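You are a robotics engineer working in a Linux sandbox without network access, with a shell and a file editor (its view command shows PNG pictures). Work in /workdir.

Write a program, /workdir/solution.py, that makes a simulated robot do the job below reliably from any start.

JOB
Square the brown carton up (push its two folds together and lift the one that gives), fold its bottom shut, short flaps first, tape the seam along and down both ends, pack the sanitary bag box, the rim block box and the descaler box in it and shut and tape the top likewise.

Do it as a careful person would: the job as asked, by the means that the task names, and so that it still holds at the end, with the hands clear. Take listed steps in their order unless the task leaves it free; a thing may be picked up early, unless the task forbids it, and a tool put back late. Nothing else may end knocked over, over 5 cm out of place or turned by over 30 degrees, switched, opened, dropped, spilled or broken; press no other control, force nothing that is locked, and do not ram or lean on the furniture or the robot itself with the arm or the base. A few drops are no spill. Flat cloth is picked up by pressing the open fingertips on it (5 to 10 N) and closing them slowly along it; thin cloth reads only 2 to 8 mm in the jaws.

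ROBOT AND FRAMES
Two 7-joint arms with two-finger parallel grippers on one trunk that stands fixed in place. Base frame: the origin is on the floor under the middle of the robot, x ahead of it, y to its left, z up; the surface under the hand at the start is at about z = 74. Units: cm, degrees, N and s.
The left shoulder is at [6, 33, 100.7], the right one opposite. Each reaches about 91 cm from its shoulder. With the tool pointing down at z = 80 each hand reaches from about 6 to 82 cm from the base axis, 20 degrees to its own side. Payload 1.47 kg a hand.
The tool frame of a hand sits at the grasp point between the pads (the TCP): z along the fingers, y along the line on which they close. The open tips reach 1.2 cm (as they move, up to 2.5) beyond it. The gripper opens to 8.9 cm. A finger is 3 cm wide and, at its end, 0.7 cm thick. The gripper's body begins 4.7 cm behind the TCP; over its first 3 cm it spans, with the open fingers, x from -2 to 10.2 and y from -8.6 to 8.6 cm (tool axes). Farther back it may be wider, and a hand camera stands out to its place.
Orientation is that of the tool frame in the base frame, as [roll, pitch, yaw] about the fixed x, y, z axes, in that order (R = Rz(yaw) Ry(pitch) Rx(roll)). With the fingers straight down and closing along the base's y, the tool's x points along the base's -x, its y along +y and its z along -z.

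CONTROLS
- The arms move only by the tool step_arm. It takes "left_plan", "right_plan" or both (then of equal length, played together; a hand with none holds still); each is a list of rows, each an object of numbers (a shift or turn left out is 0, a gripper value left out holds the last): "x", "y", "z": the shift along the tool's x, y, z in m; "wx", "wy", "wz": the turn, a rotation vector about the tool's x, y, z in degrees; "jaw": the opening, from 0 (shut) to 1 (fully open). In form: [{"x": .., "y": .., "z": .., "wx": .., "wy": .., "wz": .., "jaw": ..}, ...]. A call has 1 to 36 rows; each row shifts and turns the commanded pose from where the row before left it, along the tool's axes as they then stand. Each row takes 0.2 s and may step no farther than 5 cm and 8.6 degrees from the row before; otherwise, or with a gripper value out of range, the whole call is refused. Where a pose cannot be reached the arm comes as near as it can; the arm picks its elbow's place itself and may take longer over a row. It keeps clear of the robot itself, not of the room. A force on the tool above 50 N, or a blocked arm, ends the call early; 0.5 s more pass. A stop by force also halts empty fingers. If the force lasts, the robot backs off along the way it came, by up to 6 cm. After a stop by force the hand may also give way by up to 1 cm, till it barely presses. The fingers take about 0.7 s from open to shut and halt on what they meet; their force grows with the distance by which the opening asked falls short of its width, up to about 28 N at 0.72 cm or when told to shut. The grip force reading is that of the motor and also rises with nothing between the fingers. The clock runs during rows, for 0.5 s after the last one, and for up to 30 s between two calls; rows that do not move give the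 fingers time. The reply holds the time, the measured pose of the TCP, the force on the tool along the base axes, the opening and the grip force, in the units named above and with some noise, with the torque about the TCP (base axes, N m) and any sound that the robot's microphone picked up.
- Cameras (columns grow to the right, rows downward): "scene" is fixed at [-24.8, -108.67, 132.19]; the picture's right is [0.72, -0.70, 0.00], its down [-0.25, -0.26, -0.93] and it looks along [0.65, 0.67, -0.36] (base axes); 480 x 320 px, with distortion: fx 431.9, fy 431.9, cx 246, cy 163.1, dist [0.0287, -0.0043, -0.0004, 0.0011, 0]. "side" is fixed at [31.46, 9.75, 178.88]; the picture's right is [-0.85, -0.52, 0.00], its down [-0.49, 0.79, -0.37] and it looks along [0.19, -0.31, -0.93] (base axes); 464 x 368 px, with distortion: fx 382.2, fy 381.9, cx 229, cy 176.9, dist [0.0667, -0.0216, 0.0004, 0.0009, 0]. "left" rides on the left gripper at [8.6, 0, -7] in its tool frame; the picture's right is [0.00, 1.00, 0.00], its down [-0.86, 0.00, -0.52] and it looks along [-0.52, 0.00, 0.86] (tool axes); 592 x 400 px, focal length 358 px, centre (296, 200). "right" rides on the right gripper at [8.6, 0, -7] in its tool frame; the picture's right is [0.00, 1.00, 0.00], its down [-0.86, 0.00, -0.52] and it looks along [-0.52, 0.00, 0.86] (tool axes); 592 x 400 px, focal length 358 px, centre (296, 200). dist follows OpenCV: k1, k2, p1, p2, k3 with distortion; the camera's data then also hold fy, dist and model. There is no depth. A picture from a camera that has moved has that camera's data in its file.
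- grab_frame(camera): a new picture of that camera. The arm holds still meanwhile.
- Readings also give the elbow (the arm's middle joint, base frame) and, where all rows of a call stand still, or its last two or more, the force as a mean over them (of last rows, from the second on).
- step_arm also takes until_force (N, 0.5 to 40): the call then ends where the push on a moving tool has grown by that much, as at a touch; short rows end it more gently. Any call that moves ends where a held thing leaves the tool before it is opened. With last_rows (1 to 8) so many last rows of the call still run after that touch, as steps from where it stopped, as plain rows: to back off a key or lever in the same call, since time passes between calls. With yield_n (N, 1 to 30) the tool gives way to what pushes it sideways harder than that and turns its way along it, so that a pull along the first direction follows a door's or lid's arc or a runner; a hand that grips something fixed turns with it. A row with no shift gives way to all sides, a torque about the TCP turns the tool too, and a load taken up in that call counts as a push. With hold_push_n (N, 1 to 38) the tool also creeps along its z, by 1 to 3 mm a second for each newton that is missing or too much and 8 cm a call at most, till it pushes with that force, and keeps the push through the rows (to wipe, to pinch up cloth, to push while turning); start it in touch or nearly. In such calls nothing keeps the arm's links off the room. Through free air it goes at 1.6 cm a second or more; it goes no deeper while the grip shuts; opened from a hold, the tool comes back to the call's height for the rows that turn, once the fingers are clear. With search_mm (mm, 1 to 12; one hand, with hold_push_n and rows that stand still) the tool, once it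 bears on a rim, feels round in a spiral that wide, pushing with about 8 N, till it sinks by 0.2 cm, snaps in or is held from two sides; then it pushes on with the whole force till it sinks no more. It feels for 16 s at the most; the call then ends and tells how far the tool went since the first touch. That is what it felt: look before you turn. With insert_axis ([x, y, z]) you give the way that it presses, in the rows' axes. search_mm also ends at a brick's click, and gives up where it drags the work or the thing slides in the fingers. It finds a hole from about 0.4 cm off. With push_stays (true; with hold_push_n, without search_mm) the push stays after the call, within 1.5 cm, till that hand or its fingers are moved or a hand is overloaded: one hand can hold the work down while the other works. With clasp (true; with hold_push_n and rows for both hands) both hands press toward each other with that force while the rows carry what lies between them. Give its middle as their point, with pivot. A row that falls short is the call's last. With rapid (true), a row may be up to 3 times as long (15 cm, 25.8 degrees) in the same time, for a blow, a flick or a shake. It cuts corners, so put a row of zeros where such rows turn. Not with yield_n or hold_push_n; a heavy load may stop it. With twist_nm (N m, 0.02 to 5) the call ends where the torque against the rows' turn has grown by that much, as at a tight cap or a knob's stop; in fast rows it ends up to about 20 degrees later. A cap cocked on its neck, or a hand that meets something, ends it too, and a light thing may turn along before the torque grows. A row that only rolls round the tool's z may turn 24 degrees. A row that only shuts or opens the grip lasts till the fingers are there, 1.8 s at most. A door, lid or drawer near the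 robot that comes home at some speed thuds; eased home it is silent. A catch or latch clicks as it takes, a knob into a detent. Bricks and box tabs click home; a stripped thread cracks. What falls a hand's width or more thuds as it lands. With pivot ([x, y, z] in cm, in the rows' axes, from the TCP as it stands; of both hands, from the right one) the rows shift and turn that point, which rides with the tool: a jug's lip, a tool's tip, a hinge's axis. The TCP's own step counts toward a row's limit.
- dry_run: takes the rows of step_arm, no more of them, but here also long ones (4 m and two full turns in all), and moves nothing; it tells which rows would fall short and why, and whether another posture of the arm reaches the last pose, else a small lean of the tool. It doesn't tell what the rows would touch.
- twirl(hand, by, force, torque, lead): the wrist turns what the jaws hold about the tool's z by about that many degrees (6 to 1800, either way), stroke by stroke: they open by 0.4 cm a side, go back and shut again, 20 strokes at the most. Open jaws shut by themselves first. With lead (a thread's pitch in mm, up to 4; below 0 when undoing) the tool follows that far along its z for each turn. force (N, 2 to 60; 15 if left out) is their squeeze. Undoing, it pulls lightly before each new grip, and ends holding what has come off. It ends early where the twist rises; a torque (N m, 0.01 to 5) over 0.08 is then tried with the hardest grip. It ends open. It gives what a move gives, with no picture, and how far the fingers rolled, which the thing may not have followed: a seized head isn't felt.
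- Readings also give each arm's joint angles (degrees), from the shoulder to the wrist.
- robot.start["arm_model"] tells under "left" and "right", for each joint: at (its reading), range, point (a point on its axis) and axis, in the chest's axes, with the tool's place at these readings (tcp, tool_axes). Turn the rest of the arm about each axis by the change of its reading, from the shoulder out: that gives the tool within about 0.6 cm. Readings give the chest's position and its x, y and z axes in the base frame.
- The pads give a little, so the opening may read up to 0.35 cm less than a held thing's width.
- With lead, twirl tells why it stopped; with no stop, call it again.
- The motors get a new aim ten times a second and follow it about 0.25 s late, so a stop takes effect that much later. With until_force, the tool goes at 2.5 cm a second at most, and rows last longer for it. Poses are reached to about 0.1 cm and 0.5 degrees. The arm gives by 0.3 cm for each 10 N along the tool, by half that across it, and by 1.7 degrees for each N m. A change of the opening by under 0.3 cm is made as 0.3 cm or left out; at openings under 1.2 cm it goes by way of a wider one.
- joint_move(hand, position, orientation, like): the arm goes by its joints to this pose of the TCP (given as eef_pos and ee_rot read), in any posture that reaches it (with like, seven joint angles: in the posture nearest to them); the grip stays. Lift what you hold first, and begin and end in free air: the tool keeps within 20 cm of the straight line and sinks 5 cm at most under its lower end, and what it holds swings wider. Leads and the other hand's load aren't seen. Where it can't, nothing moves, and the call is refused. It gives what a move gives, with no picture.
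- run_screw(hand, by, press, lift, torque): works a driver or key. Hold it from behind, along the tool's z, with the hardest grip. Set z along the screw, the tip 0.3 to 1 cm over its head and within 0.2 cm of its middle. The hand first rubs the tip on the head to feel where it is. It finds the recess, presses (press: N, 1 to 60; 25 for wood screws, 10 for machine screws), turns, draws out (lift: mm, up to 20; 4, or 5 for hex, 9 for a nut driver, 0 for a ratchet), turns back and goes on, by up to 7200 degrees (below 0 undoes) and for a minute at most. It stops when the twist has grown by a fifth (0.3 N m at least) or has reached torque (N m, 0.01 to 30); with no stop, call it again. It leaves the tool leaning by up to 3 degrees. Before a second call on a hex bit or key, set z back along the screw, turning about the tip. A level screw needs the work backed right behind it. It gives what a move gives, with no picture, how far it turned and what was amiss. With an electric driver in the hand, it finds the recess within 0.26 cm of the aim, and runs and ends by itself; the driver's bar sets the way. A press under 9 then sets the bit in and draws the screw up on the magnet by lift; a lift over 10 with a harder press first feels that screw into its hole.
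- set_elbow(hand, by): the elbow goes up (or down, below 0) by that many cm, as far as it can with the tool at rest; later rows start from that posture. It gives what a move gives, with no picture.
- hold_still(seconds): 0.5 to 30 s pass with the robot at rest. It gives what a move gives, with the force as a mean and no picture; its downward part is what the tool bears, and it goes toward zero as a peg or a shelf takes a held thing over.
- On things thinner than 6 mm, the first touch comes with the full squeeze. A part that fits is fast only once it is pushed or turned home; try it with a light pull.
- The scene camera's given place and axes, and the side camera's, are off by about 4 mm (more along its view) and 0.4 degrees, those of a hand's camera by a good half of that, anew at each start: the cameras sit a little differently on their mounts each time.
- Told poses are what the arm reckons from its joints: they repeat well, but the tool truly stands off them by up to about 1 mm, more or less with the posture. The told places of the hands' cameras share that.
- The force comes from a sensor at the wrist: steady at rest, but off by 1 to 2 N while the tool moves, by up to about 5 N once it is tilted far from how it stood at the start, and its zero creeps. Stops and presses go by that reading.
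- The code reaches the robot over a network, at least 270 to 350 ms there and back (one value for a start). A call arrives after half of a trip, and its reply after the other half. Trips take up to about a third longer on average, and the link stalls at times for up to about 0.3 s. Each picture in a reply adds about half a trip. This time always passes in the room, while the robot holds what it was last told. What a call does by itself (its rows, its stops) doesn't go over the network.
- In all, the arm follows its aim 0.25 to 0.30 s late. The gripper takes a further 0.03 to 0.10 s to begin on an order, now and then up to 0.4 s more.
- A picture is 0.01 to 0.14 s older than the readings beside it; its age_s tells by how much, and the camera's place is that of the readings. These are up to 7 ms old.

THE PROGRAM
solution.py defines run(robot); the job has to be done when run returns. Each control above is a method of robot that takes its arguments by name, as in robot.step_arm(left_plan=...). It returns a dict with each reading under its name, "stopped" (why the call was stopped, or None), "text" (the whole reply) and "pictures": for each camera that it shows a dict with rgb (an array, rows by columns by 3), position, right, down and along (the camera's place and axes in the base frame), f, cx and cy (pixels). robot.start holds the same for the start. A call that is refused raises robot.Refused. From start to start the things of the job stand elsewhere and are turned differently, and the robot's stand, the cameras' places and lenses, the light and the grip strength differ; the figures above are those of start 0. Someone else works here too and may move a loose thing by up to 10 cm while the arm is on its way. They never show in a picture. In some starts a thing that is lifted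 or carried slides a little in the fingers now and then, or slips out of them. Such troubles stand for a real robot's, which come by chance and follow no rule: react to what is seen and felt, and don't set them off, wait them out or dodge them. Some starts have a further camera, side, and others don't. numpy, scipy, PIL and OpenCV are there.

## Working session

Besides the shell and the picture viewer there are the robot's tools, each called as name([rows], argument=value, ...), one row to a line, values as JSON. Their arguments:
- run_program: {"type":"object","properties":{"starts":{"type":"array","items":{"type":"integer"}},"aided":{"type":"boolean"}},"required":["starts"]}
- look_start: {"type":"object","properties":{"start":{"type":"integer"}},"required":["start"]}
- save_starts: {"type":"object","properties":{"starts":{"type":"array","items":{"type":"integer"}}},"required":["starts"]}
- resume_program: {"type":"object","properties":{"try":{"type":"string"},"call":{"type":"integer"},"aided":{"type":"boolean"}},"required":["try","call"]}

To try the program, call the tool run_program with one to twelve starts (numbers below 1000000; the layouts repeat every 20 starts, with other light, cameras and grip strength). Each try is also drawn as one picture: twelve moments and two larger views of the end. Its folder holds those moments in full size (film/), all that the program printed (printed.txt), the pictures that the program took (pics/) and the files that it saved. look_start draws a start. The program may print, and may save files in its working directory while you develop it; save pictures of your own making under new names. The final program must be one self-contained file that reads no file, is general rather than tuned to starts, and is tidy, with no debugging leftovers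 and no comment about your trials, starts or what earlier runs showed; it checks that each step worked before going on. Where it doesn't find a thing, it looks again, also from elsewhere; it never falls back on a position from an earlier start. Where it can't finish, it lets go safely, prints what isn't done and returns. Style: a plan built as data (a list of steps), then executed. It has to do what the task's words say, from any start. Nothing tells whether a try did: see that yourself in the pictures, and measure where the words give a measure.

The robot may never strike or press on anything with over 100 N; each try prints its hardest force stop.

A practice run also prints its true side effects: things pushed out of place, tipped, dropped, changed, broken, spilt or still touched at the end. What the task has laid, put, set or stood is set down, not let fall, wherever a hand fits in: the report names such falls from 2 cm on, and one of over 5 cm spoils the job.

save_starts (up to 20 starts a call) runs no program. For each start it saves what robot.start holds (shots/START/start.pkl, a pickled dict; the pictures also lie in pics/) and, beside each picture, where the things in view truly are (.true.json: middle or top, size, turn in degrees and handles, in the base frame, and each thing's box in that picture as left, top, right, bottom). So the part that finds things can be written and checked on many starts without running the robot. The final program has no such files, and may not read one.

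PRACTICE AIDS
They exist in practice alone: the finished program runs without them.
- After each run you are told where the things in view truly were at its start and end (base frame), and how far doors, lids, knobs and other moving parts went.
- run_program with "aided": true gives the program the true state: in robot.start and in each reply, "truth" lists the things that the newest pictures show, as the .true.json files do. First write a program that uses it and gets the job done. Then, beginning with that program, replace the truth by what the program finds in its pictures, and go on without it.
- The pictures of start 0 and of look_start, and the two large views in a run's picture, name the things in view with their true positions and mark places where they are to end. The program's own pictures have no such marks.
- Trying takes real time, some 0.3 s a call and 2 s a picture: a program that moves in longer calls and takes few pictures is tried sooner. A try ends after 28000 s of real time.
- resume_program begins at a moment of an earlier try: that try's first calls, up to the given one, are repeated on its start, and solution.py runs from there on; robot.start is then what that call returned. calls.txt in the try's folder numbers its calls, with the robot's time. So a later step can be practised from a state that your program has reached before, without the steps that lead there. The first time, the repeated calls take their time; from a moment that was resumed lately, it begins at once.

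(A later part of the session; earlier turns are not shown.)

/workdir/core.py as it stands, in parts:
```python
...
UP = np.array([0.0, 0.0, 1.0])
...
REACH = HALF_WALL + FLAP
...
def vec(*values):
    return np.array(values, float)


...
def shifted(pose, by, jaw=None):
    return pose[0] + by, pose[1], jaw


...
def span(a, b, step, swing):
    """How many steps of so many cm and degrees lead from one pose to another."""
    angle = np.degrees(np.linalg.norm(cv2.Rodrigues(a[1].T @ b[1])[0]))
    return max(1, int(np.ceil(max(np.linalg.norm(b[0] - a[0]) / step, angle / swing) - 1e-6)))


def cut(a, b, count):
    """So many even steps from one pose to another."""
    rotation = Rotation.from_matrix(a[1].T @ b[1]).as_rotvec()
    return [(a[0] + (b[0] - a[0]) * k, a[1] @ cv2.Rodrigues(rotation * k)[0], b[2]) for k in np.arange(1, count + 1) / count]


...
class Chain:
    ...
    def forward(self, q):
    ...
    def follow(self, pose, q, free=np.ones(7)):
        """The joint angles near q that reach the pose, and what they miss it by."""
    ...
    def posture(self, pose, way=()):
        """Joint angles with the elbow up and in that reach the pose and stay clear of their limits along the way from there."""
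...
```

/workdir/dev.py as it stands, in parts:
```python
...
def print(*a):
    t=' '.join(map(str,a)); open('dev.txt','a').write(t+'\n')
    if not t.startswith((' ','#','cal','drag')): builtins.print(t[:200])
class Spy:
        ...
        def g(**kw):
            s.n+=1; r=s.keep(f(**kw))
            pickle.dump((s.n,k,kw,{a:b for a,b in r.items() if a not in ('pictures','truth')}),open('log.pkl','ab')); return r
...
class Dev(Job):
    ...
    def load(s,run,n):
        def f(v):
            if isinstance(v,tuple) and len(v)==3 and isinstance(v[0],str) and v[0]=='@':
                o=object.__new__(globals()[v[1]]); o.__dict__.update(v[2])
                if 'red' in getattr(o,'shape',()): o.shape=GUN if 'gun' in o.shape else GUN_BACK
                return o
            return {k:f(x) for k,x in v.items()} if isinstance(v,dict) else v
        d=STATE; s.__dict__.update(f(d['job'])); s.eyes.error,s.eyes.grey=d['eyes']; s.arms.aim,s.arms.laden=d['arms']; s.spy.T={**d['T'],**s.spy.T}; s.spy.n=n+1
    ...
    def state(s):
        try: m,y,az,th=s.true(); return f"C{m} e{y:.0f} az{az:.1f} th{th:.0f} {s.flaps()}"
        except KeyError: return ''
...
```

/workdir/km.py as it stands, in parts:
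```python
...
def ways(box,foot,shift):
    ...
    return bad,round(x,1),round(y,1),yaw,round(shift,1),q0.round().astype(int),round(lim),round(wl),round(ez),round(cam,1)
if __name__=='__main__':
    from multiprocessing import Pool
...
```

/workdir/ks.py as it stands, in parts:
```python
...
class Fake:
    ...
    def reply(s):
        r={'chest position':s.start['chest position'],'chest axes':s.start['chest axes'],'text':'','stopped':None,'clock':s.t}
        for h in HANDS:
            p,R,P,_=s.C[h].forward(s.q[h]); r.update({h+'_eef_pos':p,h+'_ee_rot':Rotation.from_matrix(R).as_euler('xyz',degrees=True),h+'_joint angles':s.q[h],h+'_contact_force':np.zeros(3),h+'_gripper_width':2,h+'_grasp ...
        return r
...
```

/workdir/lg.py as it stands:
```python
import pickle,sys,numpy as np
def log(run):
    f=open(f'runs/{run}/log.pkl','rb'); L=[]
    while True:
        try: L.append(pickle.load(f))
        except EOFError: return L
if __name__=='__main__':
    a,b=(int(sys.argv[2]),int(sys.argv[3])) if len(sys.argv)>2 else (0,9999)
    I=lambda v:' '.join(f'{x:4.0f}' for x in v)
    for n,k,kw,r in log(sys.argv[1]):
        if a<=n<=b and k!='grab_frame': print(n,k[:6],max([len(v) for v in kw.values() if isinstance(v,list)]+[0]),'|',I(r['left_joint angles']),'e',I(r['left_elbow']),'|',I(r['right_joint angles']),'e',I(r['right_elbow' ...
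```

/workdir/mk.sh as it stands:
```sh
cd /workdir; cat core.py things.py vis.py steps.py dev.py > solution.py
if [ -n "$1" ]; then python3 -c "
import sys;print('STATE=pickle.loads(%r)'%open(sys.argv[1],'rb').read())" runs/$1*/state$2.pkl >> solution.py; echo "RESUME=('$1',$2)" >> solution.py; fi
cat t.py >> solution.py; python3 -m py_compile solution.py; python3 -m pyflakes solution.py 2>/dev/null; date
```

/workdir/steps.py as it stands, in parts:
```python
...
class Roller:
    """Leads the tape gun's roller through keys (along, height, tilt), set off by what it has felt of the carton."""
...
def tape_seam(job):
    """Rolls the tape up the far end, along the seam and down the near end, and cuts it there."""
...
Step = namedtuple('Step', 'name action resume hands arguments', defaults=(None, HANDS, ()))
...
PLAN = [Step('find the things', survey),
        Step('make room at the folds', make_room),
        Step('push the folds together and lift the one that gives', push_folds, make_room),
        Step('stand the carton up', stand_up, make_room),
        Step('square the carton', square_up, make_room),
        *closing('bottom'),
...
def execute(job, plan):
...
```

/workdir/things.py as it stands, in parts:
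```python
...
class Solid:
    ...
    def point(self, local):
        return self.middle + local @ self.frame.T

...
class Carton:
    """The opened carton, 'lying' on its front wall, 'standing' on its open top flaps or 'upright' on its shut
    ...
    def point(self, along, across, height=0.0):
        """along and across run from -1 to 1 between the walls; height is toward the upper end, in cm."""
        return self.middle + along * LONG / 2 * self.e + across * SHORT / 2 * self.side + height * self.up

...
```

```bash
cd /workdir; cat > km2.py <<'EOF'
from km import *
MODE=sys.argv[2]
def one(i):
    r=np.random.default_rng(i); x,y,yaw=r.uniform(40.3,45.3),r.uniform(-30.5,-11),r.choice([268,268,268,263,258,273])+r.normal(0,.5)
    if y<-24: x=max(x,43.5)
    box=Carton('lying',x,y,yaw,47); foot=vec(min(44,x+1.5)-3,min(-20.5,y+5) if y<-20 else max(-20.5,y-9),74)
    edge=box.point(0,1,REACH-0.6); shift=np.clip(23.5-edge[1]-x,3.5,7.5)
    aside,before,grasp,way=ways(box,foot,shift); top=shifted(aside,14*UP)
    C.denied=[]; q0=C.posture(top,[aside,before,grasp,*way]); bad=0; lim=99; wl=0; ez=999; fam=q0[5]<0 and q0[2]<-30
    if fam and MODE=='real': q0=C.follow(top,vec(80,17,13,140,59,-70,-105),vec(1,1,0,1,1,1,1))[0]
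    j6=99
    for t in range(4):
        q=C.follow(top,q0+r.normal(0,2,7))[0]; P=[]; a=top
        for b,s in [(shifted(aside,2*UP),(2,4)),(before,(2,4)),(grasp,(.75,4))]+[(w,(1.25,2.5)) for w in way]:
            P+=cut(a,b,span(a,b,*s)); a=b
        mm=0
        for p in P:
            q,miss=C.follow(p,q); mm=max(mm,miss); lim=min(lim,np.minimum(q-C.low,C.high-q).min()); A,D=C.forward(q)[2:]; wl=max(wl,A[3,1]+10*D[3,1]); ez=min(ez,A[3,2])
        bad+=mm>0.5
    return bad,round(x,1),round(y,1),round(yaw),round(shift,1),q0.round().astype(int),round(lim),round(wl),round(ez),q.round().astype(int)
if __name__=='__main__':
    from multiprocessing import Pool
    with Pool(2) as p: R=p.map(one,range(int(sys.argv[1])))
    for r in R:
        if r[0] or r[6]<8 or r[7]>46 or r[8]<108: print(*r)
    print('fail',sum(r[0] for r in R)/4/len(R),'neg',np.mean([r[5][5]<0 for r in R]))
EOF
nproc; time python3 km2.py 120 real | tail -25;  REP="[('[(0, -50)] * bool(way)','[]')]" python3 km2.py 120 x | tail -25
```

```text
2
4 43.5 -27.1 268 7.5 [  81   17   13  139   60  -70 -106] 0 22 109 [  27   81  132   37   91  -90 -170]
4 43.2 -15.2 264 3.5 [  82   13   13  145   61  -71 -105] 0 25 109 [  29   81  133   38   91  -92 -169]
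4 43.2 -15.5 268 3.5 [  82   15   13  143   61  -71 -105] 0 25 109 [  29   81  132   35   91  -89 -170]
4 42.2 -17.2 268 4.1 [  84   17   13  140   62  -71 -106] 0 25 108 [  28   81  132   38   91  -89 -170]
4 41.7 -12.8 268 3.5 [  85   11   13  149   63  -72 -103] 0 27 109 [  31   80  131   33   90  -90 -170]
4 45.2 -19.9 268 3.7 [  78   17   13  140   57  -69 -105] 0 23 109 [  29   81  132   36   91  -89 -170]
4 41.5 -15.1 268 3.5 [  85   15   13  143   63  -72 -105] 0 25 109 [  30   80  131   35   91  -89 -170]
4 43.0 -12.7 268 3.5 [  82   11   13  149   60  -72 -102] 0 27 109 [  34   76  131   21   90  -89 -175]
4 43.9 -16.2 267 3.5 [  81   15   13  142   59  -70 -105] 0 25 108 [  30   80  132   35   91  -90 -170]
4 43.7 -22.1 263 6.1 [  81   16   13  139   60  -69 -108] 0 24 109 [  28   81  133   38   91  -95 -170]
4 45.0 -13.9 263 3.5 [  78   11   13  149   57  -70 -103] 0 26 109 [  31   80  132   33   91  -94 -169]
4 42.8 -19.5 268 5.7 [  82   17   13  139   61  -71 -106] 0 25 108 [  35   74  131   16   90  -91 -175]
4 44.5 -18.9 268 3.5 [  80   17   13  139   59  -70 -106] 0 23 109 [  28   81  132   37   91  -88 -170]
4 45.0 -23.5 268 7.5 [  78   17   13  140   57  -69 -105] 0 25 108 [  31   77  132   24   90  -91 -175]
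4 41.1 -19.1 267 6.8 [  85   15   13  142   64  -72 -106] 0 26 111 [  33   76  131   22   90  -93 -175]
4 44.5 -17.0 268 3.5 [  80   17   13  139   59  -70 -106] 0 24 109 [  34   77  131   22   90  -89 -175]
4 44.6 -18.2 267 3.5 [  79   17   13  139   59  -70 -106] 0 24 108 [  28   82  132   38   91  -89 -170]
4 43.0 -14.1 267 3.5 [  82   13   13  146   61  -71 -103] 0 26 109 [  29   81  132   37   91  -90 -169]
4 45.0 -20.5 268 4.5 [  79   17   13  139   58  -69 -105] 0 24 109 [  29   81  132   35   91  -90 -170]
4 43.9 -27.7 268 7.5 [  80   17   13  139   59  -70 -106] 0 22 109 [  34   75  131   19   90  -91 -175]
4 43.8 -18.7 268 4.0 [  81   17   13  139   60  -70 -106] 0 24 109 [  29   80  132   34   91  -89 -170]
4 44.7 -27.4 269 7.5 [  79   17   13  139   58  -70 -105] 0 22 109 [  28   80  132   34   91  -90 -170]
4 45.0 -12.2 267 3.5 [  78   10   13  151   57  -71 -101] 0 27 111 [  34   77  132   23   90  -90 -175]
4 45.1 -16.2 263 3.5 [  79   14   13  144   58  -69 -105] 0 25 108 [  28   82  132   40   90  -89 -171]
fail 0.6583333333333333 neg 0.65
4 44.0 -30.1 257 7.5 [  77   -9    0  142 -123   47   57] 21 33 110 [ 40  64  33  18  -1  95 -45]
fail 0.008333333333333333 neg 0.0
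real	0m48.449s
user	1m34.006s
sys	0m0.081s
```

```bash
cd /workdir; grep -l "(0, -50)" old/* runs/*/solution.py | head -5; grep -L "(0, -50)" old/core*; cat > su3.py <<'EOF'
import glob,re,numpy as np
from lg import log
np.set_printoptions(precision=0,suppress=True,linewidth=200)
for d in sorted(glob.glob('runs/05[5-9]*')+glob.glob('runs/0[67]*')):
    try: t=open(d+'/dev.txt').read(); L={r[0]:r for r in log(d[5:])}
    except: continue
    m=re.search(r'## stand the carton up call (\d+).*\n(.*\n){0,3}?  turned(.*)',t)
    if not m: continue
    n=int(m.group(1))
    if n+6 not in L: continue
    s=re.search(r'saw\d+ standing.*',t)
    print(d[5:],'J6',round(L[n+1][3]['left_joint angles'][5]),'dt',round(L[n+5][3]['clock']-L[n+4][3]['clock'],1),'rows',len(L[n+5][2].get('left_plan',[])),np.array(L[n+5][3].get('left_joint angles',0)),m.group(3)[3:25],s.group(0)[15:50] if s else '')
EOF
python3 su3.py | sort -k3,3n | cut -c1-170
```

```text
old/core_ctx8.py
old/core_ctx9.py
runs/051_start2/solution.py
runs/052_start2/solution.py
runs/053_start2/solution.py
066_start2 J6 -72 dt 7.6 rows 30 [ 74.  42. -51.  71.  72.  80. -68.] 4 L[ 0 -1 -1] R[0 0 0] 0.97 err[-0.1  0.2] 0.8 th56 [ 1  1
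066_start1 J6 -71 dt 7.6 rows 30 [ 74.  41. -51.  73.  72.  78. -68.] 1 L[ 0  0 -2] R[1 0 0] 0.98 err[-0.2 -0. ] 0.7 th56 [ 0  1
066_start5 J6 -71 dt 7.7 rows 30 [ 72.  40. -46.  71.  68.  77. -67.] 9 L[ 2  0 -3] R[ 1 -2  0.96 err[-0.1  0.1] 0.7 th56 [ 1  3
061_start29 J6 -70 dt 7.8 rows 30 [ 73.  35. -48.  78.  66.  78. -71.] 4 L[ 0  0 -2] R[-1  0  0.96 err[-0. -0.] 1.2 th55 [-1  3 -
061_start36 J6 -70 dt 7.7 rows 30 [ 70.  34. -40.  78.  65.  71. -67.] 3 L[ 2 -1 -2] R[0 0 0] 0.96 err[0. 0.] 0.9 th56 [-1  2 -2 
066_start10 J6 -70 dt 7.7 rows 30 [ 74.  38. -49.  75.  69.  78. -68.] 2 L[-1  0 -1] R[0 0 0] 0.96 err[-0.2  0. ] 0.5 th57 [ 2  3
066_start11 J6 -70 dt 7.8 rows 30 [ 71.  41. -45.  70.  68.  79. -66.] 3 L[ 1  0 -1] R[0 0 0] 0.96 err[0.  0.1] 0.8 th55 [ 0  2 -
066_start6 J6 -70 dt 8.0 rows 30 [ 75.  38. -52.  76.  70.  79. -70.] 5 L[-1 -1 -1] R[0 0 0] 0.97 err[-0.1  0.4] 0.4 th56 [ 1  1
070_start47 J6 -70 dt 7.8 rows 30 [ 72.  40. -47.  70.  68.  78. -66.] 2 L[-1  1 -1] R[0 0 0] 0.97 err[0. 0.] 1.1 th57 [ 0  2 -1 
070_start48 J6 -70 dt 7.5 rows 30 [ 74.  42. -50.  71.  71.  80. -67.] 2 L[ 0  1 -1] R[0 0 0] 0.98 err[-0.1  0.2] 1.0 th56 [ 1  1
070_start49 J6 -70 dt 7.8 rows 30 [ 73.  36. -49.  78.  67.  78. -70.] 1 L[ 0  1 -2] R[0 0 0] 0.97 err[-0.  0.] 0.7 th56 [ 1  1 -
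071_start60 J6 -70 dt 8.0 rows 30 [ 73.  38. -47.  74.  68.  77. -68.] 7 L[ 1  0 -2] R[ 1  0  0.97 err[-0.1  0. ] 0.9 th56 [ 0  2
071_start61 J6 -70 dt 7.8 rows 30 [ 72.  39. -47.  73.  67.  79. -68.] 9 L[-1  1 -2] R[0 0 0] 0.98 err[0.  0.3] 1.2 th57 [ 0  1 -
071_start65 J6 -70 dt 7.6 rows 30 [ 72.  41. -47.  70.  68.  79. -66.] 0 L[-1 -1 -2] R[ 0 -1  0.96 err[ 0.3 -0.1] 0.1 th57 [-2  1
071_start66 J6 -70 dt 7.8 rows 30 [ 74.  35. -49.  79.  66.  78. -71.] 0 L[ 0  0 -1] R[ 0  0  0.97 err[0.  0.1] 0.9 th56 [ 0  2 -
061_start15 J6 -69 dt 7.6 rows 30 [ 71.  37. -45.  75.  66.  77. -69.] 5 L[ 0  0 -1] R[0 0 0] 0.96 err[ 0.2 -0.2] -0.3 th57 [-3  
063_start8 J6 -69 dt 7.6 rows 30 [ 72.  40. -48.  71.  69.  78. -67.] 3 L[-1  0 -1] R[1 1 2] 0.98 err[-0.1  0.1] 1.2 th55 [ 1  2
070_start55 J6 -69 dt 7.8 rows 30 [ 74.  39. -51.  75.  70.  79. -70.] 4 L[ 0  0 -2] R[ 0 -1  0.96 err[ 0.4 -0.2] 0.0 th58 [-2  3
070_start56 J6 -69 dt 7.9 rows 30 [ 69.  39. -42.  71.  65.  77. -66.] 2 L[ 0 -1 -1] R[0 0 0] 0.98 err[-0.2  0.2] 0.8 th56 [ 0  1
063_start6 J6 -66 dt 7.6 rows 30 [ 74.  39. -50.  74.  69.  80. -69.] 3 L[-2 -1 -2] R[0 0 0] 0.97 err[0.  0.2] 0.5 th56 [ 0  1 -
066_start0 J6 -66 dt 7.6 rows 30 [ 71.  41. -46.  69.  67.  79. -66.] 6 L[ 0  0 -2] R[-1  0  0.97 err[ 0. -0.] 1.0 th56 [ 0  2 -
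058_start3 J6 42 dt 6.8 rows 30 [ 41.  50.  10.  40.  22.  86. -52.] 4 L[0 0 0] R[0 0 0] w0 0.96 err[ 0.  -0.2] 0.9 th55 [-1  3
070_start53 J6 44 dt 6.9 rows 30 [  4.  51.  67.  74. -15.  57. -30.] 4 L[ 0  0 -1] R[0 0 0] 0.97 err[ 0.  -0.1] 1.0 th55 [-2  2
061_start13 J6 45 dt 7.2 rows 30 [  3.  51.  68.  76. -16.  55. -29.] 8 L[ 0  0 -1] R[1 0 0] 0.96 err[0.1 0.1] 1.1 th56 [ 0  2 -
063_start13 J6 45 dt 6.9 rows 30 [  6.  52.  67.  71. -16.  59. -31.] 9 L[ 0 -1  0] R[0 0 0] 0.98 err[0.2 0. ] 0.4 th56 [-1  2 -
063_start15 J6 45 dt 6.9 rows 30 [  4.  47.  63.  76.  -8.  58. -35.] 1 L[0 0 0] R[0 0 0] w0 0.97 err[-0. -0.] 0.5 th56 [ 0  2 -
066_start18 J6 45 dt 7.2 rows 30 [  7.  47.  61.  74.  -8.  57. -35.] 2 L[ 0  0 -1] R[0 0 1] 0.97 err[-0.1  0.2] 0.9 th55 [-1  2
071_start73 J6 45 dt 7.0 rows 30 [  6.  52.  67.  72. -16.  58. -30.] 4 L[ 0  0 -2] R[-1  0  0.98 err[ 0. -0.] 0.9 th56 [-1  2 -
061_start17 J6 46 dt 6.8 rows 30 [ 20.  47.  45.  60.   1.  70. -42.] 8 L[ 0  0 -1] R[0 0 0] 0.96 err[ 0.  -0.3] 1.1 th55 [-2  3
063_start7 J6 46 dt 6.8 rows 30 [  8.  46.  58.  73.  -4.  57. -36.] 2 L[-2 -2  0] R[ 0  0  0.97 err[-0.2  0.1] 1.1 th56 [ 1  2
070_start57 J6 46 dt 7.1 rows 30 [ 18.  46.  48.  62.  -0.  67. -41.] 1 L[ 0  0 -2] R[ 0 -1  0.97 err[ 0.2 -0.2] 0.5 th56 [-2  3
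058_start14 J6 47 dt 7.0 rows 30 [ 47.  29.  -3.  78.  42.  63. -59.] 4 L[ 0  1 -1] R[0 0 0] 0.95 err[0.2 0. ] 0.4 th56 [-2  3  
061_start12 J6 48 dt 6.9 rows 30 [ 59.  27. -25.  83.  54.  68. -68.] 4 L[ 0  0 -1] R[0 0 0] 0.93 err[0.1 0.2] 0.7 th55 [-2  4 -
066_start19 J6 48 dt 6.9 rows 30 [ 12.  34.  46.  83.  13.  51. -44.] 2 L[0 0 2] R[ 0 -1  0] 0.97 err[ 0.4 -0.1] -0.2 th58 [-4  
070_start43 J6 48 dt 7.0 rows 30 [ 41.  52.  10.  37.  22.  87. -51.] 3 L[ 0  0 -2] R[0 0 0] 0.98 err[0.  0.1] 1.0 th55 [-1  0 -
070_start52 J6 49 dt 7.1 rows 30 [ 58.  27. -23.  83.  54.  67. -67.] 4 L[ 0  0 -1] R[0 1 0] 0.97 err[-0.2  0.4] 1.0 th57 [ 2  2
063_start4 J6 51 dt 6.9 rows 30 [ 40.  38.   8.  63.  30.  71. -54.] 2 L[ 0  0 -1] R[0 0 0] 0.98 err[-0.1  0. ] 0.6 th56 [ 0  2
066_start4 J6 51 dt 7.1 rows 30 [ 39.  37.  10.  65.  29.  70. -54.] 3 L[ 0  0 -1] R[0 0 0] 0.97 err[-0.1  0.1] 1.0 th56 [ 0  2
071_start64 J6 51 dt 7.6 rows 30 [ 42.  33.   1.  69.  35.  71. -59.] 0 L[ 0  0 -1] R[2 1 0] 0.97 err[ 0.  -0.1] 0.8 th56 [-1  2
071_start79 J6 54 dt 6.8 rows 30 [ 54.  25. -15.  84.  48.  65. -64.] 8 L[ 0  1 -3] R[0 0 0] 0.98 err[ 0.2 -0. ] 0.3 th56 [0 2 1
071_start74 J6 55 dt 7.0 rows 30 [ 56.  23. -16.  88.  49.  64. -65.] 3 L[ 0  1 -4] R[0 1 0] 0.97 err[ 0.  -0.2] 0.3 th56 [-1  3
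071_start54 J6 62 dt 7.0 rows 30 [ 77.  30. -48.  85.  63.  74. -71.] 2 L[ 1  0 -1] R[1 0 0] 0.98 err[ 0.1 -0.2] -0.1 th58 [-2  grep: old/c4: Is a directory
```

```bash
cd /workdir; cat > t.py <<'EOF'
def run(robot):
    job=Dev(robot); job.load(*RESUME); execute(job,PLAN[1:5] if 0 else [Step('x',lambda job:None)._replace(action=make_room,name='skip'),*PLAN[2:5]]); print('t',round(job.arms.reply['clock']),job.state())
EOF
sh mk.sh 071_start62 41; sed -n 1,200p runs/071_start60/dev.txt | grep -n -A45 "take the tape gun for the bottom" | head -75 | cut -c1-170
```

```text
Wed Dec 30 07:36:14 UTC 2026
41:## take the tape gun for the bottom call 105 t=258
42-  red tape [ 55.8 -52.5  76.9] -8 a0.97 err[0.1 0.1 0. ] 0.9
43-  inhand a1.00 [-5.2 -1.8 -0.1] 47.0 nominal [-5.2 -1.8  0.3] 44.0 err[-0.   0.1  0.4] [0.1 0.  0.2]
44-## tape the bottom seam call 115 t=280
45-   (-15.5, -4.35, 6) [0. 0.] at [-15.7  -0.3  -4.6] F [ 1.2  1.9 -2.2] Ty 0.44 L 13.7 box[ 0.1 -0. ] -1 gun2 
46-   q [  67   24    0  106 -108   36  128] [ -3  38  29  57  22 109  58]
47-   (-12, -4.35, 6) [0. 0.] at [-13.1  -0.2  -4.3] F [-5.   0.1  0.7] Ty 0.37 L 13.5 box[0.1 0.1] -0 gun2 
48-   (-12, -4.35, 6) [0.6 0. ] at [-12.8  -0.1  -4.4] F [-6.5  0.5  0.5] Ty 0.36 L 13.0 box[0.3 0.2] 0 gun2 
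49-   (-12, -0.4, 8) [0.6 0. ] at [-12.5  -0.3  -0.3] F [-5.8 -0.2 -0.2] Ty 0.48 L 13.1 box[0.4 0.3] 1 gun2 rip
50-   (-11.6, 0.9, 18) [0.6 0. ] at [-12.4  -0.2   1.3] F [-6.3 -0.2  4.2] Ty 0.43 L 13.0 box[0.3 0.2] 1 gun2 rip, rip
51-   (-11.6, 0.9, 18) [ 0.6 -0.3] at [-12.4  -0.1   1. ] F [-7.1 -0.2  2.6] Ty 0.42 L 13.0 box[0.3 0.2] 1 gun2 
52-   (-6.5, 0.9, 15) [ 0.6 -0.3] at [-8.1  0.1  1.2] F [-9.4  1.   7.3] Ty 0.09 L 12.7 box[0.9 0.4] 1 gun2 rip
53-   (-6.5, 0.9, 15) [ 0.6 -0.5] at [-8.1  0.1  1.2] F [-8.5  0.9 10. ] Ty 0.05 L 12.5 box[0.9 0.4] 1 gun2 
54-   (-1, 0.9, 15) [ 0.6 -0.5] at [-1.7 -0.4  1.2] F [-1.4 -0.  13.8] Ty 0.58 L 12.5 box[ 1.3 -0.1] -2 gun-5 
55-   (-1, 0.9, 15) [ 0.6 -0.3] at [-1.6 -0.3  1.4] F [-1.5  0.6 14.1] Ty 0.48 L 12.3 box[ 1.3 -0.1] -2 gun-6 
56-   (4, 0.85, 24) [ 0.6 -0.3] at [ 4.3 -0.3  0.7] F [-0.9 -0.6  5.9] Ty 0.67 L 14.8 box[ 1.4 -0.5] -3 gun-28 
57-   (4, 0.85, 24) [ 0.6 -0.5] at [ 4.2 -0.4  0.6] F [-0.2  0.6  9. ] Ty 0.71 L 14.6 box[ 1.4 -0.5] -3 gun-29 
58-   (8, 0.65, 36) [ 0.6 -0.5] at [ 8.2 -0.3  0.5] F [-0.9  0.   7.3] Ty 0.63 L 14.8 box[ 1.4 -0.5] -3 gun-30 
59-   (8, 0.65, 36) [ 0.6 -0.7] at [ 8.1 -0.3  0.4] F [-0.5  0.5  9.4] Ty 0.67 L 14.4 box[ 1.4 -0.5] -3 gun-31 
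60-   (11.8, 0.4, 45) [ 0.6 -0.7] at [12.2 -0.4 -0.1] F [-0.2 -1.9  3.5] Ty 0.69 L 15.2 box[ 1.3 -0.4] -2 gun-33 
61-   (11.8, 0.4, 45) [ 0.6 -1.3] at [12.1 -0.3 -0.4] F [ 3.6  2.8 12.4] Ty 0.57 L 12.9 box[ 1.3 -0.6] -2 gun-35 
62-   (12.2, -0.6, 60) [ 0.6 -1.3] at [13.  -0.4 -2.1] F [ 3.7 -0.8  1.1] Ty 0.64 L 15.1 box[ 1.4 -0.5] -3 gun-36 
63-   (12.2, -0.6, 60) [ 0.  -1.3] at [12.6 -0.5 -2.2] F [ 4.8 -0.9  0.2] Ty 0.71 L 14.7 box[ 1.3 -0.5] -2 gun-37 
64-   (12.2, -3.7, 60) [ 0.  -1.3] at [12.4 -0.5 -5.2] F [ 2.9 -1.6  1.4] Ty 0.69 L 15.1 box[ 1.2 -0.5] -2 gun-38 
65-   (12.2, -3.7, 50) [ 0.  -1.3] at [12.6 -0.5 -5.4] F [ 5.  -1.4 -0.9] Ty 0.63 L 15.0 box[ 1.2 -0.5] -2 gun-39 
66-   (12.4, -3.7, 42) [ 0.  -1.3] at [12.9 -0.4 -5.2] F [ 5.5 -0.4  0. ] Ty 0.59 L 14.7 box[ 1.1 -0.5] -1 gun-39 
67-   (12.7, -3.7, 36) [ 0.  -1.3] at [13.2 -0.4 -5.2] F [ 5.7 -0.9  0.3] Ty 0.6 L 14.7 box[ 1.1 -0.5] -1 gun-39 
68-   (13, -3.7, 31) [ 0.  -1.3] at [13.6 -0.3 -5.2] F [ 6.  -1.2  1.4] Ty 0.68 L 15.0 box[ 1.1 -0.5] -1 gun-39 
69-   (np.float64(16.517105216454432), 3.5, 31.0) [0. 0.] at [16.4 -0.   3.4] F [-0.2 -0.6 -0.1] Ty 0.21 L 15.3 box[ 1.1 -0.5] -1 gun-38 
70-## put the tape gun back after the bottom call 141 t=335
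71-  inhand a0.96 [-5.4 -1.8 -0.3] 19.1 nominal [-5.2 -1.8  0.3] 44.0 err[-0.2  0.1  0.3] [-0.2 -0.   2.1]
72-  gun down 344 L[-2  0 -2] R[-4  2 16] w0.0,2.2 C[ 43.3 -21.1  87.6] e237 az-1.0 th92 b:89,89,89,89 t:1,0,0,0 
73-  red tape [ 56.6 -52.8  76.9] -7 a0.94 err[0.1 0.2 0. ] 0.6
74-## check the bottom seam call 150 t=351
75-  saw9 standing a0.97 err[-0.1  0. ] 0.7 th91 [90 83 87 85] | C[ 43.3 -21.1  87.6] e237 az-1.0 th92 b:89,89,89,89 t:1,0,0,0
76-  tape [0.23, 0.02, 0.01, 0.01, 0.02, 0.01, 0.22, 0.01]
77-Could not check the bottom seam: the tape does not run all along the seam and down both ends.
78-  trouble 364 L[ 0  0 -1] R[ 2  0 -1] w8.9,8.9 C[ 43.3 -21.1  87.6] e237 az-1.0 th92 b:89,89,89,89 t:1,0,0,0 
79-   q [ 27  -8   4 102  18  56  31] [-44 -30  -2 121  44  88 -37]
80-## let go call 161 t=364
81-## see the carton call 163 t=369
82-  saw11 standing a0.97 err[-0.1  0.1] 0.7 th91 [89 83 89 85] | C[ 43.3 -21.1  87.6] e237 az-1.0 th92 b:89,89,89,89 t:1,0,0,0
83-## fold the short bottom flaps in call 168 t=372
84-## fold the long bottom flaps shut call 168 t=372
85-  far 90 383 L[ 0  0 -1] R[-3 -3 15] w8.9,0.0 C[ 43.4 -21.1  87.6] e237 az-1.0 th92 b:89,90,90,90 t:0,0,1,0 
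86-   q [ 66   0   6 122 -93  35 111] [-25   6  40 112   7  73  45]
--
93:## take the tape gun for the bottom call 185 t=409
94-  red tape [ 56.6 -52.8  76.9] -7 a0.97 err[0.1 0.2 0. ] 0.7
95-  inhand a1.00 [-5.4 -1.8  1.4] 54.0 nominal [-5.2 -1.8  0.3] 44.0 err[0.  0.2 0.2] [0.1 0.1 0.2]
96-## tape the bottom seam call 195 t=432
97-   (-15.5, -4.35, 6) [0. 0.] at [-15.5   0.1  -4.2] F [ 0.2 -0.2 -0.5] Ty 0.41 L 13.3 box[ 0. -0.] -1 gun0 
98-   q [  63   24    5  107 -112   36  129] [ -4  33  28  62  19 106  56]
99-   (-12, -4.35, 6) [0. 0.] at [-13.1   0.1  -3.9] F [-6.4  0.6  1.3] Ty 0.33 L 12.5 box[0.2 0. ] -0 gun0 rip
100-   (-12, -4.35, 6) [0.2 0. ] at [-13.    0.1  -3.9] F [-7.5  0.4  1.2] Ty 0.35 L 12.6 box[ 0.3 -0. ] -1 gun0 
101-   (-12, -0.4, 8) [0.2 0. ] at [-12.8  -0.   -0.1] F [-6.4  0.1  0.2] Ty 0.38 L 12.8 box[0.4 0.1] -1 gun1 rip
102-   (-11.6, 0.9, 18) [0.2 0. ] at [-11.5   0.1   1.4] F [-1.3 -0.1  4.5] Ty 0.31 L 12.7 box[ 0. -0.] -1 gun1 rip
103-   (-11.6, 0.9, 18) [ 0.2 -0.3] at [-11.5   0.1   1.4] F [-0.   0.1 12.1] Ty 0.23 L 12.6 box[ 0. -0.] -1 gun1 
104-   (-6.5, 0.9, 15) [ 0.2 -0.3] at [-6.8 -0.1  1.3] F [-2.1  0.  12.2] Ty 0.35 L 12.6 box[ 0. -0.] -1 gun0 rip
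105-   (-6.5, 0.9, 15) [ 0.2 -0.2] at [-6.6 -0.1  1.3] F [-1.7 -0.   9.9] Ty 0.33 L 12.9 box[ 0. -0.] -1 gun0 
106-   (-1, 0.9, 15) [ 0.2 -0.2] at [-1.2 -0.1  1.3] F [-1.8 -0.3 10.7] Ty 0.37 L 12.7 box[ 0. -0.] -1 gun0 rip, rip
107-   (-1, 0.9, 15) [ 0.2 -0.2] at [-1.2 -0.1  1.3] F [-1.8 -0.3 10.7] Ty 0.36 L 12.7 box[ 0. -0.] -1 gun0 
108-   (4, 0.85, 24) [ 0.2 -0.2] at [ 3.8 -0.2  1.3] F [-1.4  0.1 10.1] Ty 0.32 L 15.0 box[ 0.  -0.4] -1 gun-0 rip
109-   (4, 0.85, 24) [ 0.2 -0.1] at [ 3.8 -0.2  1.3] F [-1.5 -0.1  8.7] Ty 0.35 L 15.0 box[ 0.  -0.4] -1 gun0 
110-   (8, 0.65, 36) [ 0.2 -0.1] at [ 7.7 -0.   1.3] F [-0.6 -0.1  9.9] Ty 0.27 L 14.6 box[ 0.  -0.4] -1 gun1 rip, rip
111-   (8, 0.65, 36) [0.2 0. ] at [ 7.7 -0.   1.3] F [-1.2 -0.2  8.9] Ty 0.27 L 14.9 box[ 0.  -0.4] -1 gun1 
112-   (11.8, 0.4, 45) [0.2 0. ] at [11.4 -0.   1.2] F [-1.4 -0.5  9. ] Ty 0.32 L 15.6 box[ 0.  -0.4] -1 gun0 rip, rip
113-   (11.8, 0.4, 45) [0.2 0. ] at [11.4 -0.   1.2] F [-1.3 -0.5  8.8] Ty 0.31 L 15.0 box[ 0.  -0.4] -1 gun0 
114-   (12.2, -0.6, 60) [0.2 0. ] at [13.4 -0.1 -1. ] F [ 8.3 -0.7  1.2] Ty 0.17 L 14.8 box[ 0.  -0.4] -1 gun1 rip
115-   (12.2, -0.6, 60) [0.3 0. ] at [13.4 -0.1 -1. ] F [ 8.4 -0.9  1.2] Ty 0.15 L 15.2 box[-0.  -0.3] -0 gun1 
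116-   (12.2, -3.7, 60) [0.3 0. ] at [13.3 -0.1 -4. ] F [ 7.4 -0.9  1.2] Ty 0.16 L 15.5 box[-0.  -0.3] -1 gun1 rip
117-   (12.2, -3.7, 50) [0.3 0. ] at [13.2 -0.1 -4. ] F [ 6.1 -0.6  0.3] Ty 0.24 L 14.9 box[-0.  -0.3] -1 gun2 
118-   (12.4, -3.7, 42) [0.3 0. ] at [13.3 -0.1 -3.9] F [ 4.6 -1.   0.1] Ty 0.34 L 15.1 box[-0.  -0.3] -1 gun1 snap
119-   (np.float64(16.182355160024937), 3.5, 42.0) [0. 0.] at [16.2  0.   3.6] F [-1.  -0.3  0.2] Ty 0.36 L 15.3 box[-0.  -0.3] -1 gun1 
120-## put the tape gun back after the bottom call 219 t=482
```

resume_program(try="071_start62", call=41, aided=true)

```text
start 62: the program ran to its end; ended at 173 s after 38 calls; force stops 0; side effects: none; picture: runs/072_start62/film.png
truly, at the start (base frame, cm): brown carton middle [40.5, -6.5, 74.2], turned -90.0 degrees; sanitary bag box middle [51.5, 19.0, 75.4], turned -90.0 degrees; brown carton inside top [36.0, -6.5, 82.8], turned -90.0 degrees; rim block box middle [29.8, 15.5, 76.0], turned -4.0 degrees; descaler box middle [42.7, 22.7, 76.3], turned -23.0 degrees; brown carton front top flap middle [49.9, -6.5, 74.2], turned to 0.0 degrees (shut 90.0, open 0.0); brown carton left top flap middle [49.5, -3.0, 74.9], turned to 0.0 degrees (shut 90.0, open 0.0); brown carton left wall middle [40.5, -3.0, 74.9], turned to 2.0 degrees (shut 90.0, open 0.0); brown carton back wall middle [40.5, -23.5, 75.2], turned to 178.0 degrees (shut 90.0, open 0.0); brown carton back top flap middle [49.9, -23.5, 75.2], turned to 0.0 degrees (shut 90.0, open 0.0); brown carton left bottom flap middle [31.5, -3.0, 74.9], turned to 0.0 degrees (shut 90.0, open 0.0); brown carton front bottom flap middle [31.1, -6.5, 74.2], turned to 0.0 degrees (shut 90.0, open 0.0);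 brown carton right top flap middle [49.5, -27.0, 74.5], turned to -0.0 degrees (shut 90.0, open 0.0); carton leaflet middle [70.5, -15.0, 87.3], turned -90.0 degrees; brown carton right wall middle [40.5, -27.0, 74.5], turned to 2.0 degrees (shut 90.0, open 0.0); brown carton back bottom flap middle [31.1, -23.5, 75.2], turned to 0.0 degrees (shut 90.0, open 0.0)
truly, at the end (base frame, cm): brown carton middle [36.8, -16.3, 87.6], turned -120.0 degrees; sanitary bag box middle [51.5, 19.0, 75.4], turned -90.0 degrees; brown carton inside top [44.3, -20.6, 92.1], turned -120.0 degrees; rim block box middle [29.8, 15.5, 76.0], turned -4.0 degrees; descaler box middle [42.7, 22.7, 76.3], turned -23.0 degrees; brown carton left bottom flap middle [50.4, -10.1, 96.6], turned to 0.2 degrees (shut 90.0, open 0.0); brown carton right bottom flap middle [38.2, -31.1, 96.6], turned to 0.1 degrees (shut 90.0, open 0.0); brown carton front bottom flap middle [36.8, -16.3, 97.0], turned to 0.2 degrees (shut 90.0, open 0.0); brown carton back bottom flap middle [51.9, -25.0, 97.0], turned to -1.4 degrees (shut 90.0, open 0.0); brown carton left wall middle [50.4, -10.1, 87.6], turned to 90.2 degrees (shut 90.0, open 0.0); brown carton right wall middle [38.2, -31.2, 87.6], turned to 90.2 degrees (shut 90.0, open 0.0); brown carton back wall middle [51.8, -24.9, 87.6], turned to 89.8 degrees (shut 90.0, open 0.0); brown carton left top flap middle [50.4, -10.1, 78.7], turned to -0.2 degrees (shut 90.0, open 0.0); brown carton right top flap middle [38.2, -31.1, 78.7], turned to 0.4 degrees (shut 90.0, open 0.0); red tape gun middle [45.5, -48.0, 76.9], turned 0.0 degrees; carton leaflet middle [70.5, -15.0, 87.3], turned -90.0 degrees
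truly, parts that move: brown carton front top flap turns from 90 (shut) to 0 (open) degrees: 0 at the start, 0 to 2.2 on the way, 1.1 at the end; brown carton left top flap turns from 90 (shut) to 0 (open) degrees: 0 at the start, -0.2 to 0.1 on the way, -0.2 at the end; brown carton left wall turns from 90 (shut) to 0 (open) degrees: 2 at the start, 2 to 135 on the way, 90.2 at the end; brown carton back wall turns from 90 (shut) to 0 (open) degrees: 178 at the start, 45 to 178 on the way, 89.8 at the end; brown carton back top flap turns from 90 (shut) to 0 (open) degrees: 0 at the start, 0 to 0.5 on the way, 0.5 at the end; brown carton left bottom flap turns from 90 (shut) to 0 (open) degrees: 0 at the start, -0.4 to 0.3 on the way, 0.2 at the end; brown carton front bottom flap turns from 90 (shut) to 0 (open) degrees: 0 at the start, 0 to 0.2 on the way, 0.2 at the end; brown carton right top flap turns from 90 (shut) to 0 (open) degrees: -0 at the start, -0 to 0.4 on the way, 0.4 at the end
Could not stand the carton up: the left arm did not take the posture that was asked for.
The carton is packed, shut and taped.
t 172 C[ 44.3 -20.6  87.6] e239 az-1.0 th90 b:0,0,-1,0 t:1,0,0,0
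```

```bash
cd /workdir; python3 - <<'EOF'
from lg import log
import numpy as np
np.set_printoptions(precision=1,suppress=True,linewidth=200)
for a,b in ((105,128),(185,200)):
  for n,k,kw,r in log('071_start60'):
    if a<=n<=b and k!='grab_frame': print(n,k[:5],round(r['clock']),np.array(r['right_eef_pos']),np.array(r['right_contact_force']),np.round(r['right_ft_torque'],2).tolist(),r['right_gripper_width'],r['right_grasp_force'],[l[:70] for l in r['text'].split('\n') if l.startswith('heard')],(r['stopped'] or '')[:30])
EOF
ls runs/071_start60/pics | sed -n 1,80p | tr '\n' ' '; ls runs/071_start60/film
```

```text
106 joint 262 [ 50.4 -53.5  94.2] [ 2.2 -0.6 -2. ] [0.03, 0.02, 0.05] 8.88 0.0 [] 
107 step_ 264 [ 50.3 -53.5  94.2] [ 2.2 -0.6 -2.1] [0.04, 0.01, 0.05] 4.88 0.0 [] 
109 step_ 267 [ 50.4 -53.5  82.2] [ 2.  -0.4 -2.1] [0.01, 0.01, 0.03] 4.88 0.0 [] 
110 step_ 270 [ 50.3 -53.5  77.2] [ 2.1 -0.7 -2. ] [0.04, 0.03, 0.05] 4.88 0.1 [] 
111 step_ 271 [ 50.4 -53.6  77.2] [ 1.8 -0.9 -1.9] [0.03, -0.09, -0.06] 2.21 28.0 [] 
112 step_ 273 [ 50.4 -53.5  82.1] [ 2.1 -0.7 -6.3] [-0.01, 0.32, 0.04] 2.21 28.0 [] 
113 step_ 276 [ 50.5 -53.5 101.1] [ 2.2 -0.5 -6.2] [-0.02, 0.34, 0.03] 2.21 28.0 [] 
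114 step_ 280 [ 46.3 -25.2 117.5] [-1.7 -0.1 -2.1] [-0.38, -0.22, -0.19] 2.21 28.2 [] 
116 step_ 285 [ 53.4  -6.1 107.7] [-2.2  0.  -2.2] [-0.25, -0.35, -0.16] 2.21 28.0 [] 
117 step_ 287 [ 51.6  -8.8 108. ] [ 0.4  4.3 -1.5] [0.65, -0.82, -0.27] 2.21 27.7 [] 
118 step_ 288 [ 51.3  -9.2 107.9] [ 0.9  5.7 -1.7] [0.9, -0.98, -0.2] 2.24 27.7 [] 
119 step_ 290 [ 51.   -9.9 112. ] [ 1.1  4.8 -2.4] [0.73, -1.01, -0.16] 2.24 27.7 ['heard: rip'] 
120 step_ 293 [ 48.9 -13.  113.2] [1.3 5.2 2. ] [0.74, -0.97, -0.1] 2.24 27.3 ['heard: rip, rip'] 
121 step_ 294 [ 48.9 -13.  112.9] [1.8 5.9 0.4] [0.87, -0.99, -0.22] 2.24 27.9 [] 
122 step_ 296 [ 46.7 -16.3 113.2] [2.  8.5 5.1] [1.77, -1.15, -0.23] 2.96 27.6 ['heard: rip'] 
123 step_ 297 [ 46.7 -16.3 113.2] [1.6 7.6 7.8] [1.71, -1.08, -0.18] 3.01 27.5 [] 
124 step_ 299 [ 43.7 -21.3 113.3] [-1.4  1.2 11.6] [0.68, -1.11, -0.11] 3.33 28.0 [] 
125 step_ 300 [ 43.6 -21.3 113.5] [-1.9  1.6 11.9] [0.66, -0.99, -0.06] 3.2 28.1 [] 
126 step_ 304 [ 43.6 -21.4 113. ] [-1.9  0.   2.3] [-0.47, -0.54, -0.17] 2.21 27.7 ['heard: snap'] 
127 step_ 307 [ 39.2 -28.1 112.4] [-1.2  0.4  3.7] [-0.25, -0.65, -0.12] 2.21 28.1 [] 
128 step_ 308 [ 39.3 -28.1 112.3] [-2.6  0.5  6.8] [-0.25, -0.69, -0.13] 2.21 28.1 [] 
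186 joint 414 [ 51.2 -53.9  94.2] [ 2.5 -0.3 -2. ] [0.01, 0.06, 0.0] 8.88 0.0 [] 
187 step_ 415 [ 51.2 -53.9  94.2] [ 2.2 -0.6 -1.8] [0.04, 0.06, 0.05] 4.88 0.0 [] 
189 step_ 417 [ 51.3 -53.9  82.3] [ 2.  -0.6 -2.1] [0.03, 0.01, 0.05] 4.88 0.1 [] 
190 step_ 420 [ 51.2 -53.8  77.2] [ 2.3 -0.3 -1.8] [0.02, 0.06, 0.01] 4.88 0.0 [] 
191 step_ 422 [ 51.2 -53.9  77.3] [ 3.1 -1.7 -0.5] [0.09, 0.01, -0.1] 2.21 28.1 [] 
192 step_ 423 [ 51.1 -53.9  82.2] [ 2.2 -0.7 -6.3] [0.0, 0.33, 0.05] 2.21 28.3 [] 
193 step_ 426 [ 51.4 -53.9 101.2] [ 2.3 -0.4 -6.4] [-0.03, 0.34, 0.03] 2.21 28.1 [] 
194 step_ 432 [ 45.5 -26.4 117.8] [-2.1  0.  -1.8] [-0.47, -0.34, -0.21] 2.21 27.8 [] 
196 step_ 436 [ 53.9  -8.  108.2] [-2.1 -0.3 -2.7] [-0.25, -0.31, -0.12] 2.21 27.9 [] 
197 step_ 438 [ 52.1 -10.7 108.5] [ 0.9  5.4 -1.4] [0.79, -0.88, -0.16] 2.21 28.2 ['heard: rip'] 
198 step_ 439 [ 52.1 -10.8 108.5] [ 1.6  6.2 -1.5] [0.96, -1.01, -0.16] 2.24 28.1 [] 
199 step_ 441 [ 51.7 -11.5 112.4] [ 1.3  5.1 -2.5] [0.73, -0.9, -0.14] 2.24 27.9 ['heard: rip'] 
200 step_ 444 [ 49.4 -15.  113.6] [-1.3  0.7  1.8] [-0.04, -0.31, -0.14] 2.21 28.4 ['heard: rip'] 
000_left.json 000_left.png 000_right.json 000_right.png 000_scene.json 000_scene.png 000_side.json 000_side.png 006_left.json 006_left.png 007_right.json 007_right.png 012_left.json 012_left.png 013_right.json 013_right.png 018_left.json 018_left.png 019_right.json 019_right.png 034_left.json 034_left.png 035_right.json 035_right.png 053_left.json 053_left.png 054_right.json 054_right.png 070_left.json 070_left.png 071_right.json 071_right.png 088_left.json 088_left.png 089_right.json 089_right.png 099_left.json 099_left.png 100_right.json 100_right.png 125_right.json 125_right.png 129_right.json 129_right.png 132_right.json 132_right.png 135_right.json 135_right.png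 143_right.json 143_right.png 173_right.json 173_right.png 182_right.json 182_right.png 187_left.json 187_left.png 188_right.json 188_right.png 192_left.json 192_left.png 193_right.json 193_right.png 194_side.json 194_side.png 200_left.json 200_left.png 201_right.json 201_right.png 214_right.json 214_right.png 217_right.json 217_right.png 220_right.json 220_right.png 223_right.json 223_right.png 231_right.json 231_right.png 258_right.json 258_right.png 00_0s.png
01_35s.png
02_76s.png
03_105s.png
04_162s.png
05_211s.png
06_301s.png
07_378s.png
08_524s.png
09_653s.png
10_855s.png
11_935s.png
```

```bash
cd /workdir; ls runs/071_start60/state1*; python3 - <<'EOF'
s=open('dev.py').read()
s=s.replace("""ga=f"gun{np.degrees(np.arcsin(u@box.near)):.0f}\"""","""ga=f"gun{np.degrees(np.arcsin(u@box.near)):.0f} {B@(c-(p-R@g[1].T@g[0]))} {B@(vec(*t['handles'][0])-(p+R@g[1].T@(vec(-9.3,-1.75,0)-g[0])))}\"
        if getattr(s,'film',0): s.spy.grab_frame(camera='side'); s.spy.grab_frame(camera='right')""")
open('dev.py','w').write(s)
EOF
cat > t.py <<'EOF'
def run(robot):
    job=Dev(robot); job.load(*RESUME); job.film=1; n=[0]; old=job.roller
    def r(*a):
        old(*a); n[0]+=1
        if n[0]==8: raise KeyboardInterrupt
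    job.roller=r; Roller.leave=lambda s:None
    try: tape_seam(job)
    except KeyboardInterrupt: pass
EOF
sh mk.sh 071_start60 115; sed -n 113,118p runs/071_start60/calls.txt
```

```text
runs/071_start60/state105.pkl
runs/071_start60/state115.pkl
runs/071_start60/state141.pkl
runs/071_start60/state150.pkl
runs/071_start60/state16.pkl
runs/071_start60/state163.pkl
runs/071_start60/state168.pkl
runs/071_start60/state176.pkl
runs/071_start60/state179.pkl
runs/071_start60/state185.pkl
runs/071_start60/state195.pkl
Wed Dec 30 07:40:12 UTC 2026
113 275.7 s step_arm
114 280.5 s step_arm
115 280.8 s grab_frame
116 284.6 s step_arm
117 286.6 s step_arm
118 287.6 s step_arm
```

resume_program(try="071_start60", call=115, aided=true)

```text
start 60: the program ran to its end; ended at 306 s after 25 calls; force stops 0; side effects: stock carton back bottom is still touched; stock carton front bottom is still touched; stock gun is still touched; picture: runs/073_start60/film.png
truly, at the start (base frame, cm): brown carton middle [48.3, -17.5, 74.2], turned -81.0 degrees; sanitary bag box middle [64.4, 13.7, 75.4], turned -170.0 degrees; brown carton inside top [43.9, -18.2, 82.8], turned -81.0 degrees; rim block box middle [39.8, 13.3, 76.0], turned -159.0 degrees; descaler box middle [51.5, 14.5, 76.3], turned -100.0 degrees; brown carton front bottom flap middle [39.0, -19.0, 74.2], turned to 0.0 degrees (shut 90.0, open 0.0); brown carton left bottom flap middle [38.8, -15.5, 74.9], turned to 0.0 degrees (shut 90.0, open 0.0); brown carton back bottom flap middle [41.7, -35.8, 75.2], turned to 0.0 degrees (shut 90.0, open 0.0); brown carton left wall middle [47.7, -14.0, 74.9], turned to 2.0 degrees (shut 90.0, open 0.0); brown carton back wall middle [51.0, -34.3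, 75.2], turned to 178.0 degrees (shut 90.0, open 0.0); brown carton right bottom flap middle [42.7, -39.2, 74.5], turned to -0.0 degrees (shut 90.0, open 0.0); brown carton left top flap middle [56.6, -12.6, 74.9], turned to 0.0 degrees (shut 90.0, open 0.0); brown carton right wall middle [51.6, -37.7, 74.5], turned to 2.0 degrees (shut 90.0, open 0.0); brown carton front top flap middle [57.5, -16.0, 74.2], turned to 0.0 degrees (shut 90.0, open 0.0); brown carton back top flap middle [60.3, -32.7, 75.2], turned to 0.0 degrees (shut 90.0, open 0.0)
truly, at the end (base frame, cm): brown carton middle [36.0, -16.2, 88.0], turned -121.0 degrees; sanitary bag box middle [64.4, 13.7, 75.4], turned -170.0 degrees; brown carton inside top [43.3, -20.8, 92.5], turned -121.0 degrees; rim block box middle [39.8, 13.3, 76.0], turned -159.0 degrees; descaler box middle [51.5, 14.5, 76.3], turned -100.0 degrees; brown carton right bottom flap middle [39.3, -27.8, 92.4], turned to 90.0 degrees (shut 90.0, open 0.0); brown carton right wall middle [37.1, -31.3, 87.6], turned to 88.6 degrees (shut 90.0, open 0.0); brown carton back bottom flap middle [46.9, -23.4, 93.1], turned to 90.3 degrees (shut 90.0, open 0.0); brown carton front bottom flap middle [39.6, -18.6, 93.4], turned to 86.0 degrees (shut 90.0, open 0.0); red tape gun middle [49.1, -12.0, 107.6], turned 56.0 degrees; brown carton back wall middle [50.7, -25.5, 88.1], turned to 91.4 degrees (shut 90.0, open 0.0); brown carton left bottom flap middle [47.2, -14.2, 93.0], turned to 90.0 degrees (shut 90.0, open 0.0); brown carton right top flap middle [37.3, -31.0, 78.6], turned to 0.3 degrees (shut 90.0, open 0.0); brown carton back top flap middle [50.7, -25.1, 78.7], turned to 3.0 degrees (shut 90.0, open 0.0); brown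 carton front top flap middle [36.3, -16.0, 78.6], turned to 0.6 degrees (shut 90.0, open 0.0); brown carton left wall middle [49.6, -10.4, 88.5], turned to 88.6 degrees (shut 90.0, open 0.0)
truly, parts that move: brown carton front bottom flap turns from 90 (shut) to 0 (open) degrees: 0 at the start, 0 to 86.1 on the way, 86 at the end; brown carton left bottom flap turns from 90 (shut) to 0 (open) degrees: 0 at the start, -0.3 to 118.2 on the way, 90 at the end; brown carton back bottom flap turns from 90 (shut) to 0 (open) degrees: 0 at the start, -8.3 to 90.3 on the way, 90.3 at the end; brown carton left wall turns from 90 (shut) to 0 (open) degrees: 2 at the start, 2 to 135 on the way, 88.6 at the end; brown carton back wall turns from 90 (shut) to 0 (open) degrees: 178 at the start, 45 to 178 on the way, 91.4 at the end; brown carton right bottom flap turns from 90 (shut) to 0 (open) degrees: -0 at the start, -0.4 to 118.7 on the way, 90 at the end; brown carton left top flap turns from 90 (shut) to 0 (open) degrees: 0 at the start, -0.2 to 0.1 on the way, -0.2 at the end; brown carton right wall turns from 90 (shut) to 0 (open) degrees: 2 at the start, 2 to 135 on the way, 88.6 at the end
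```

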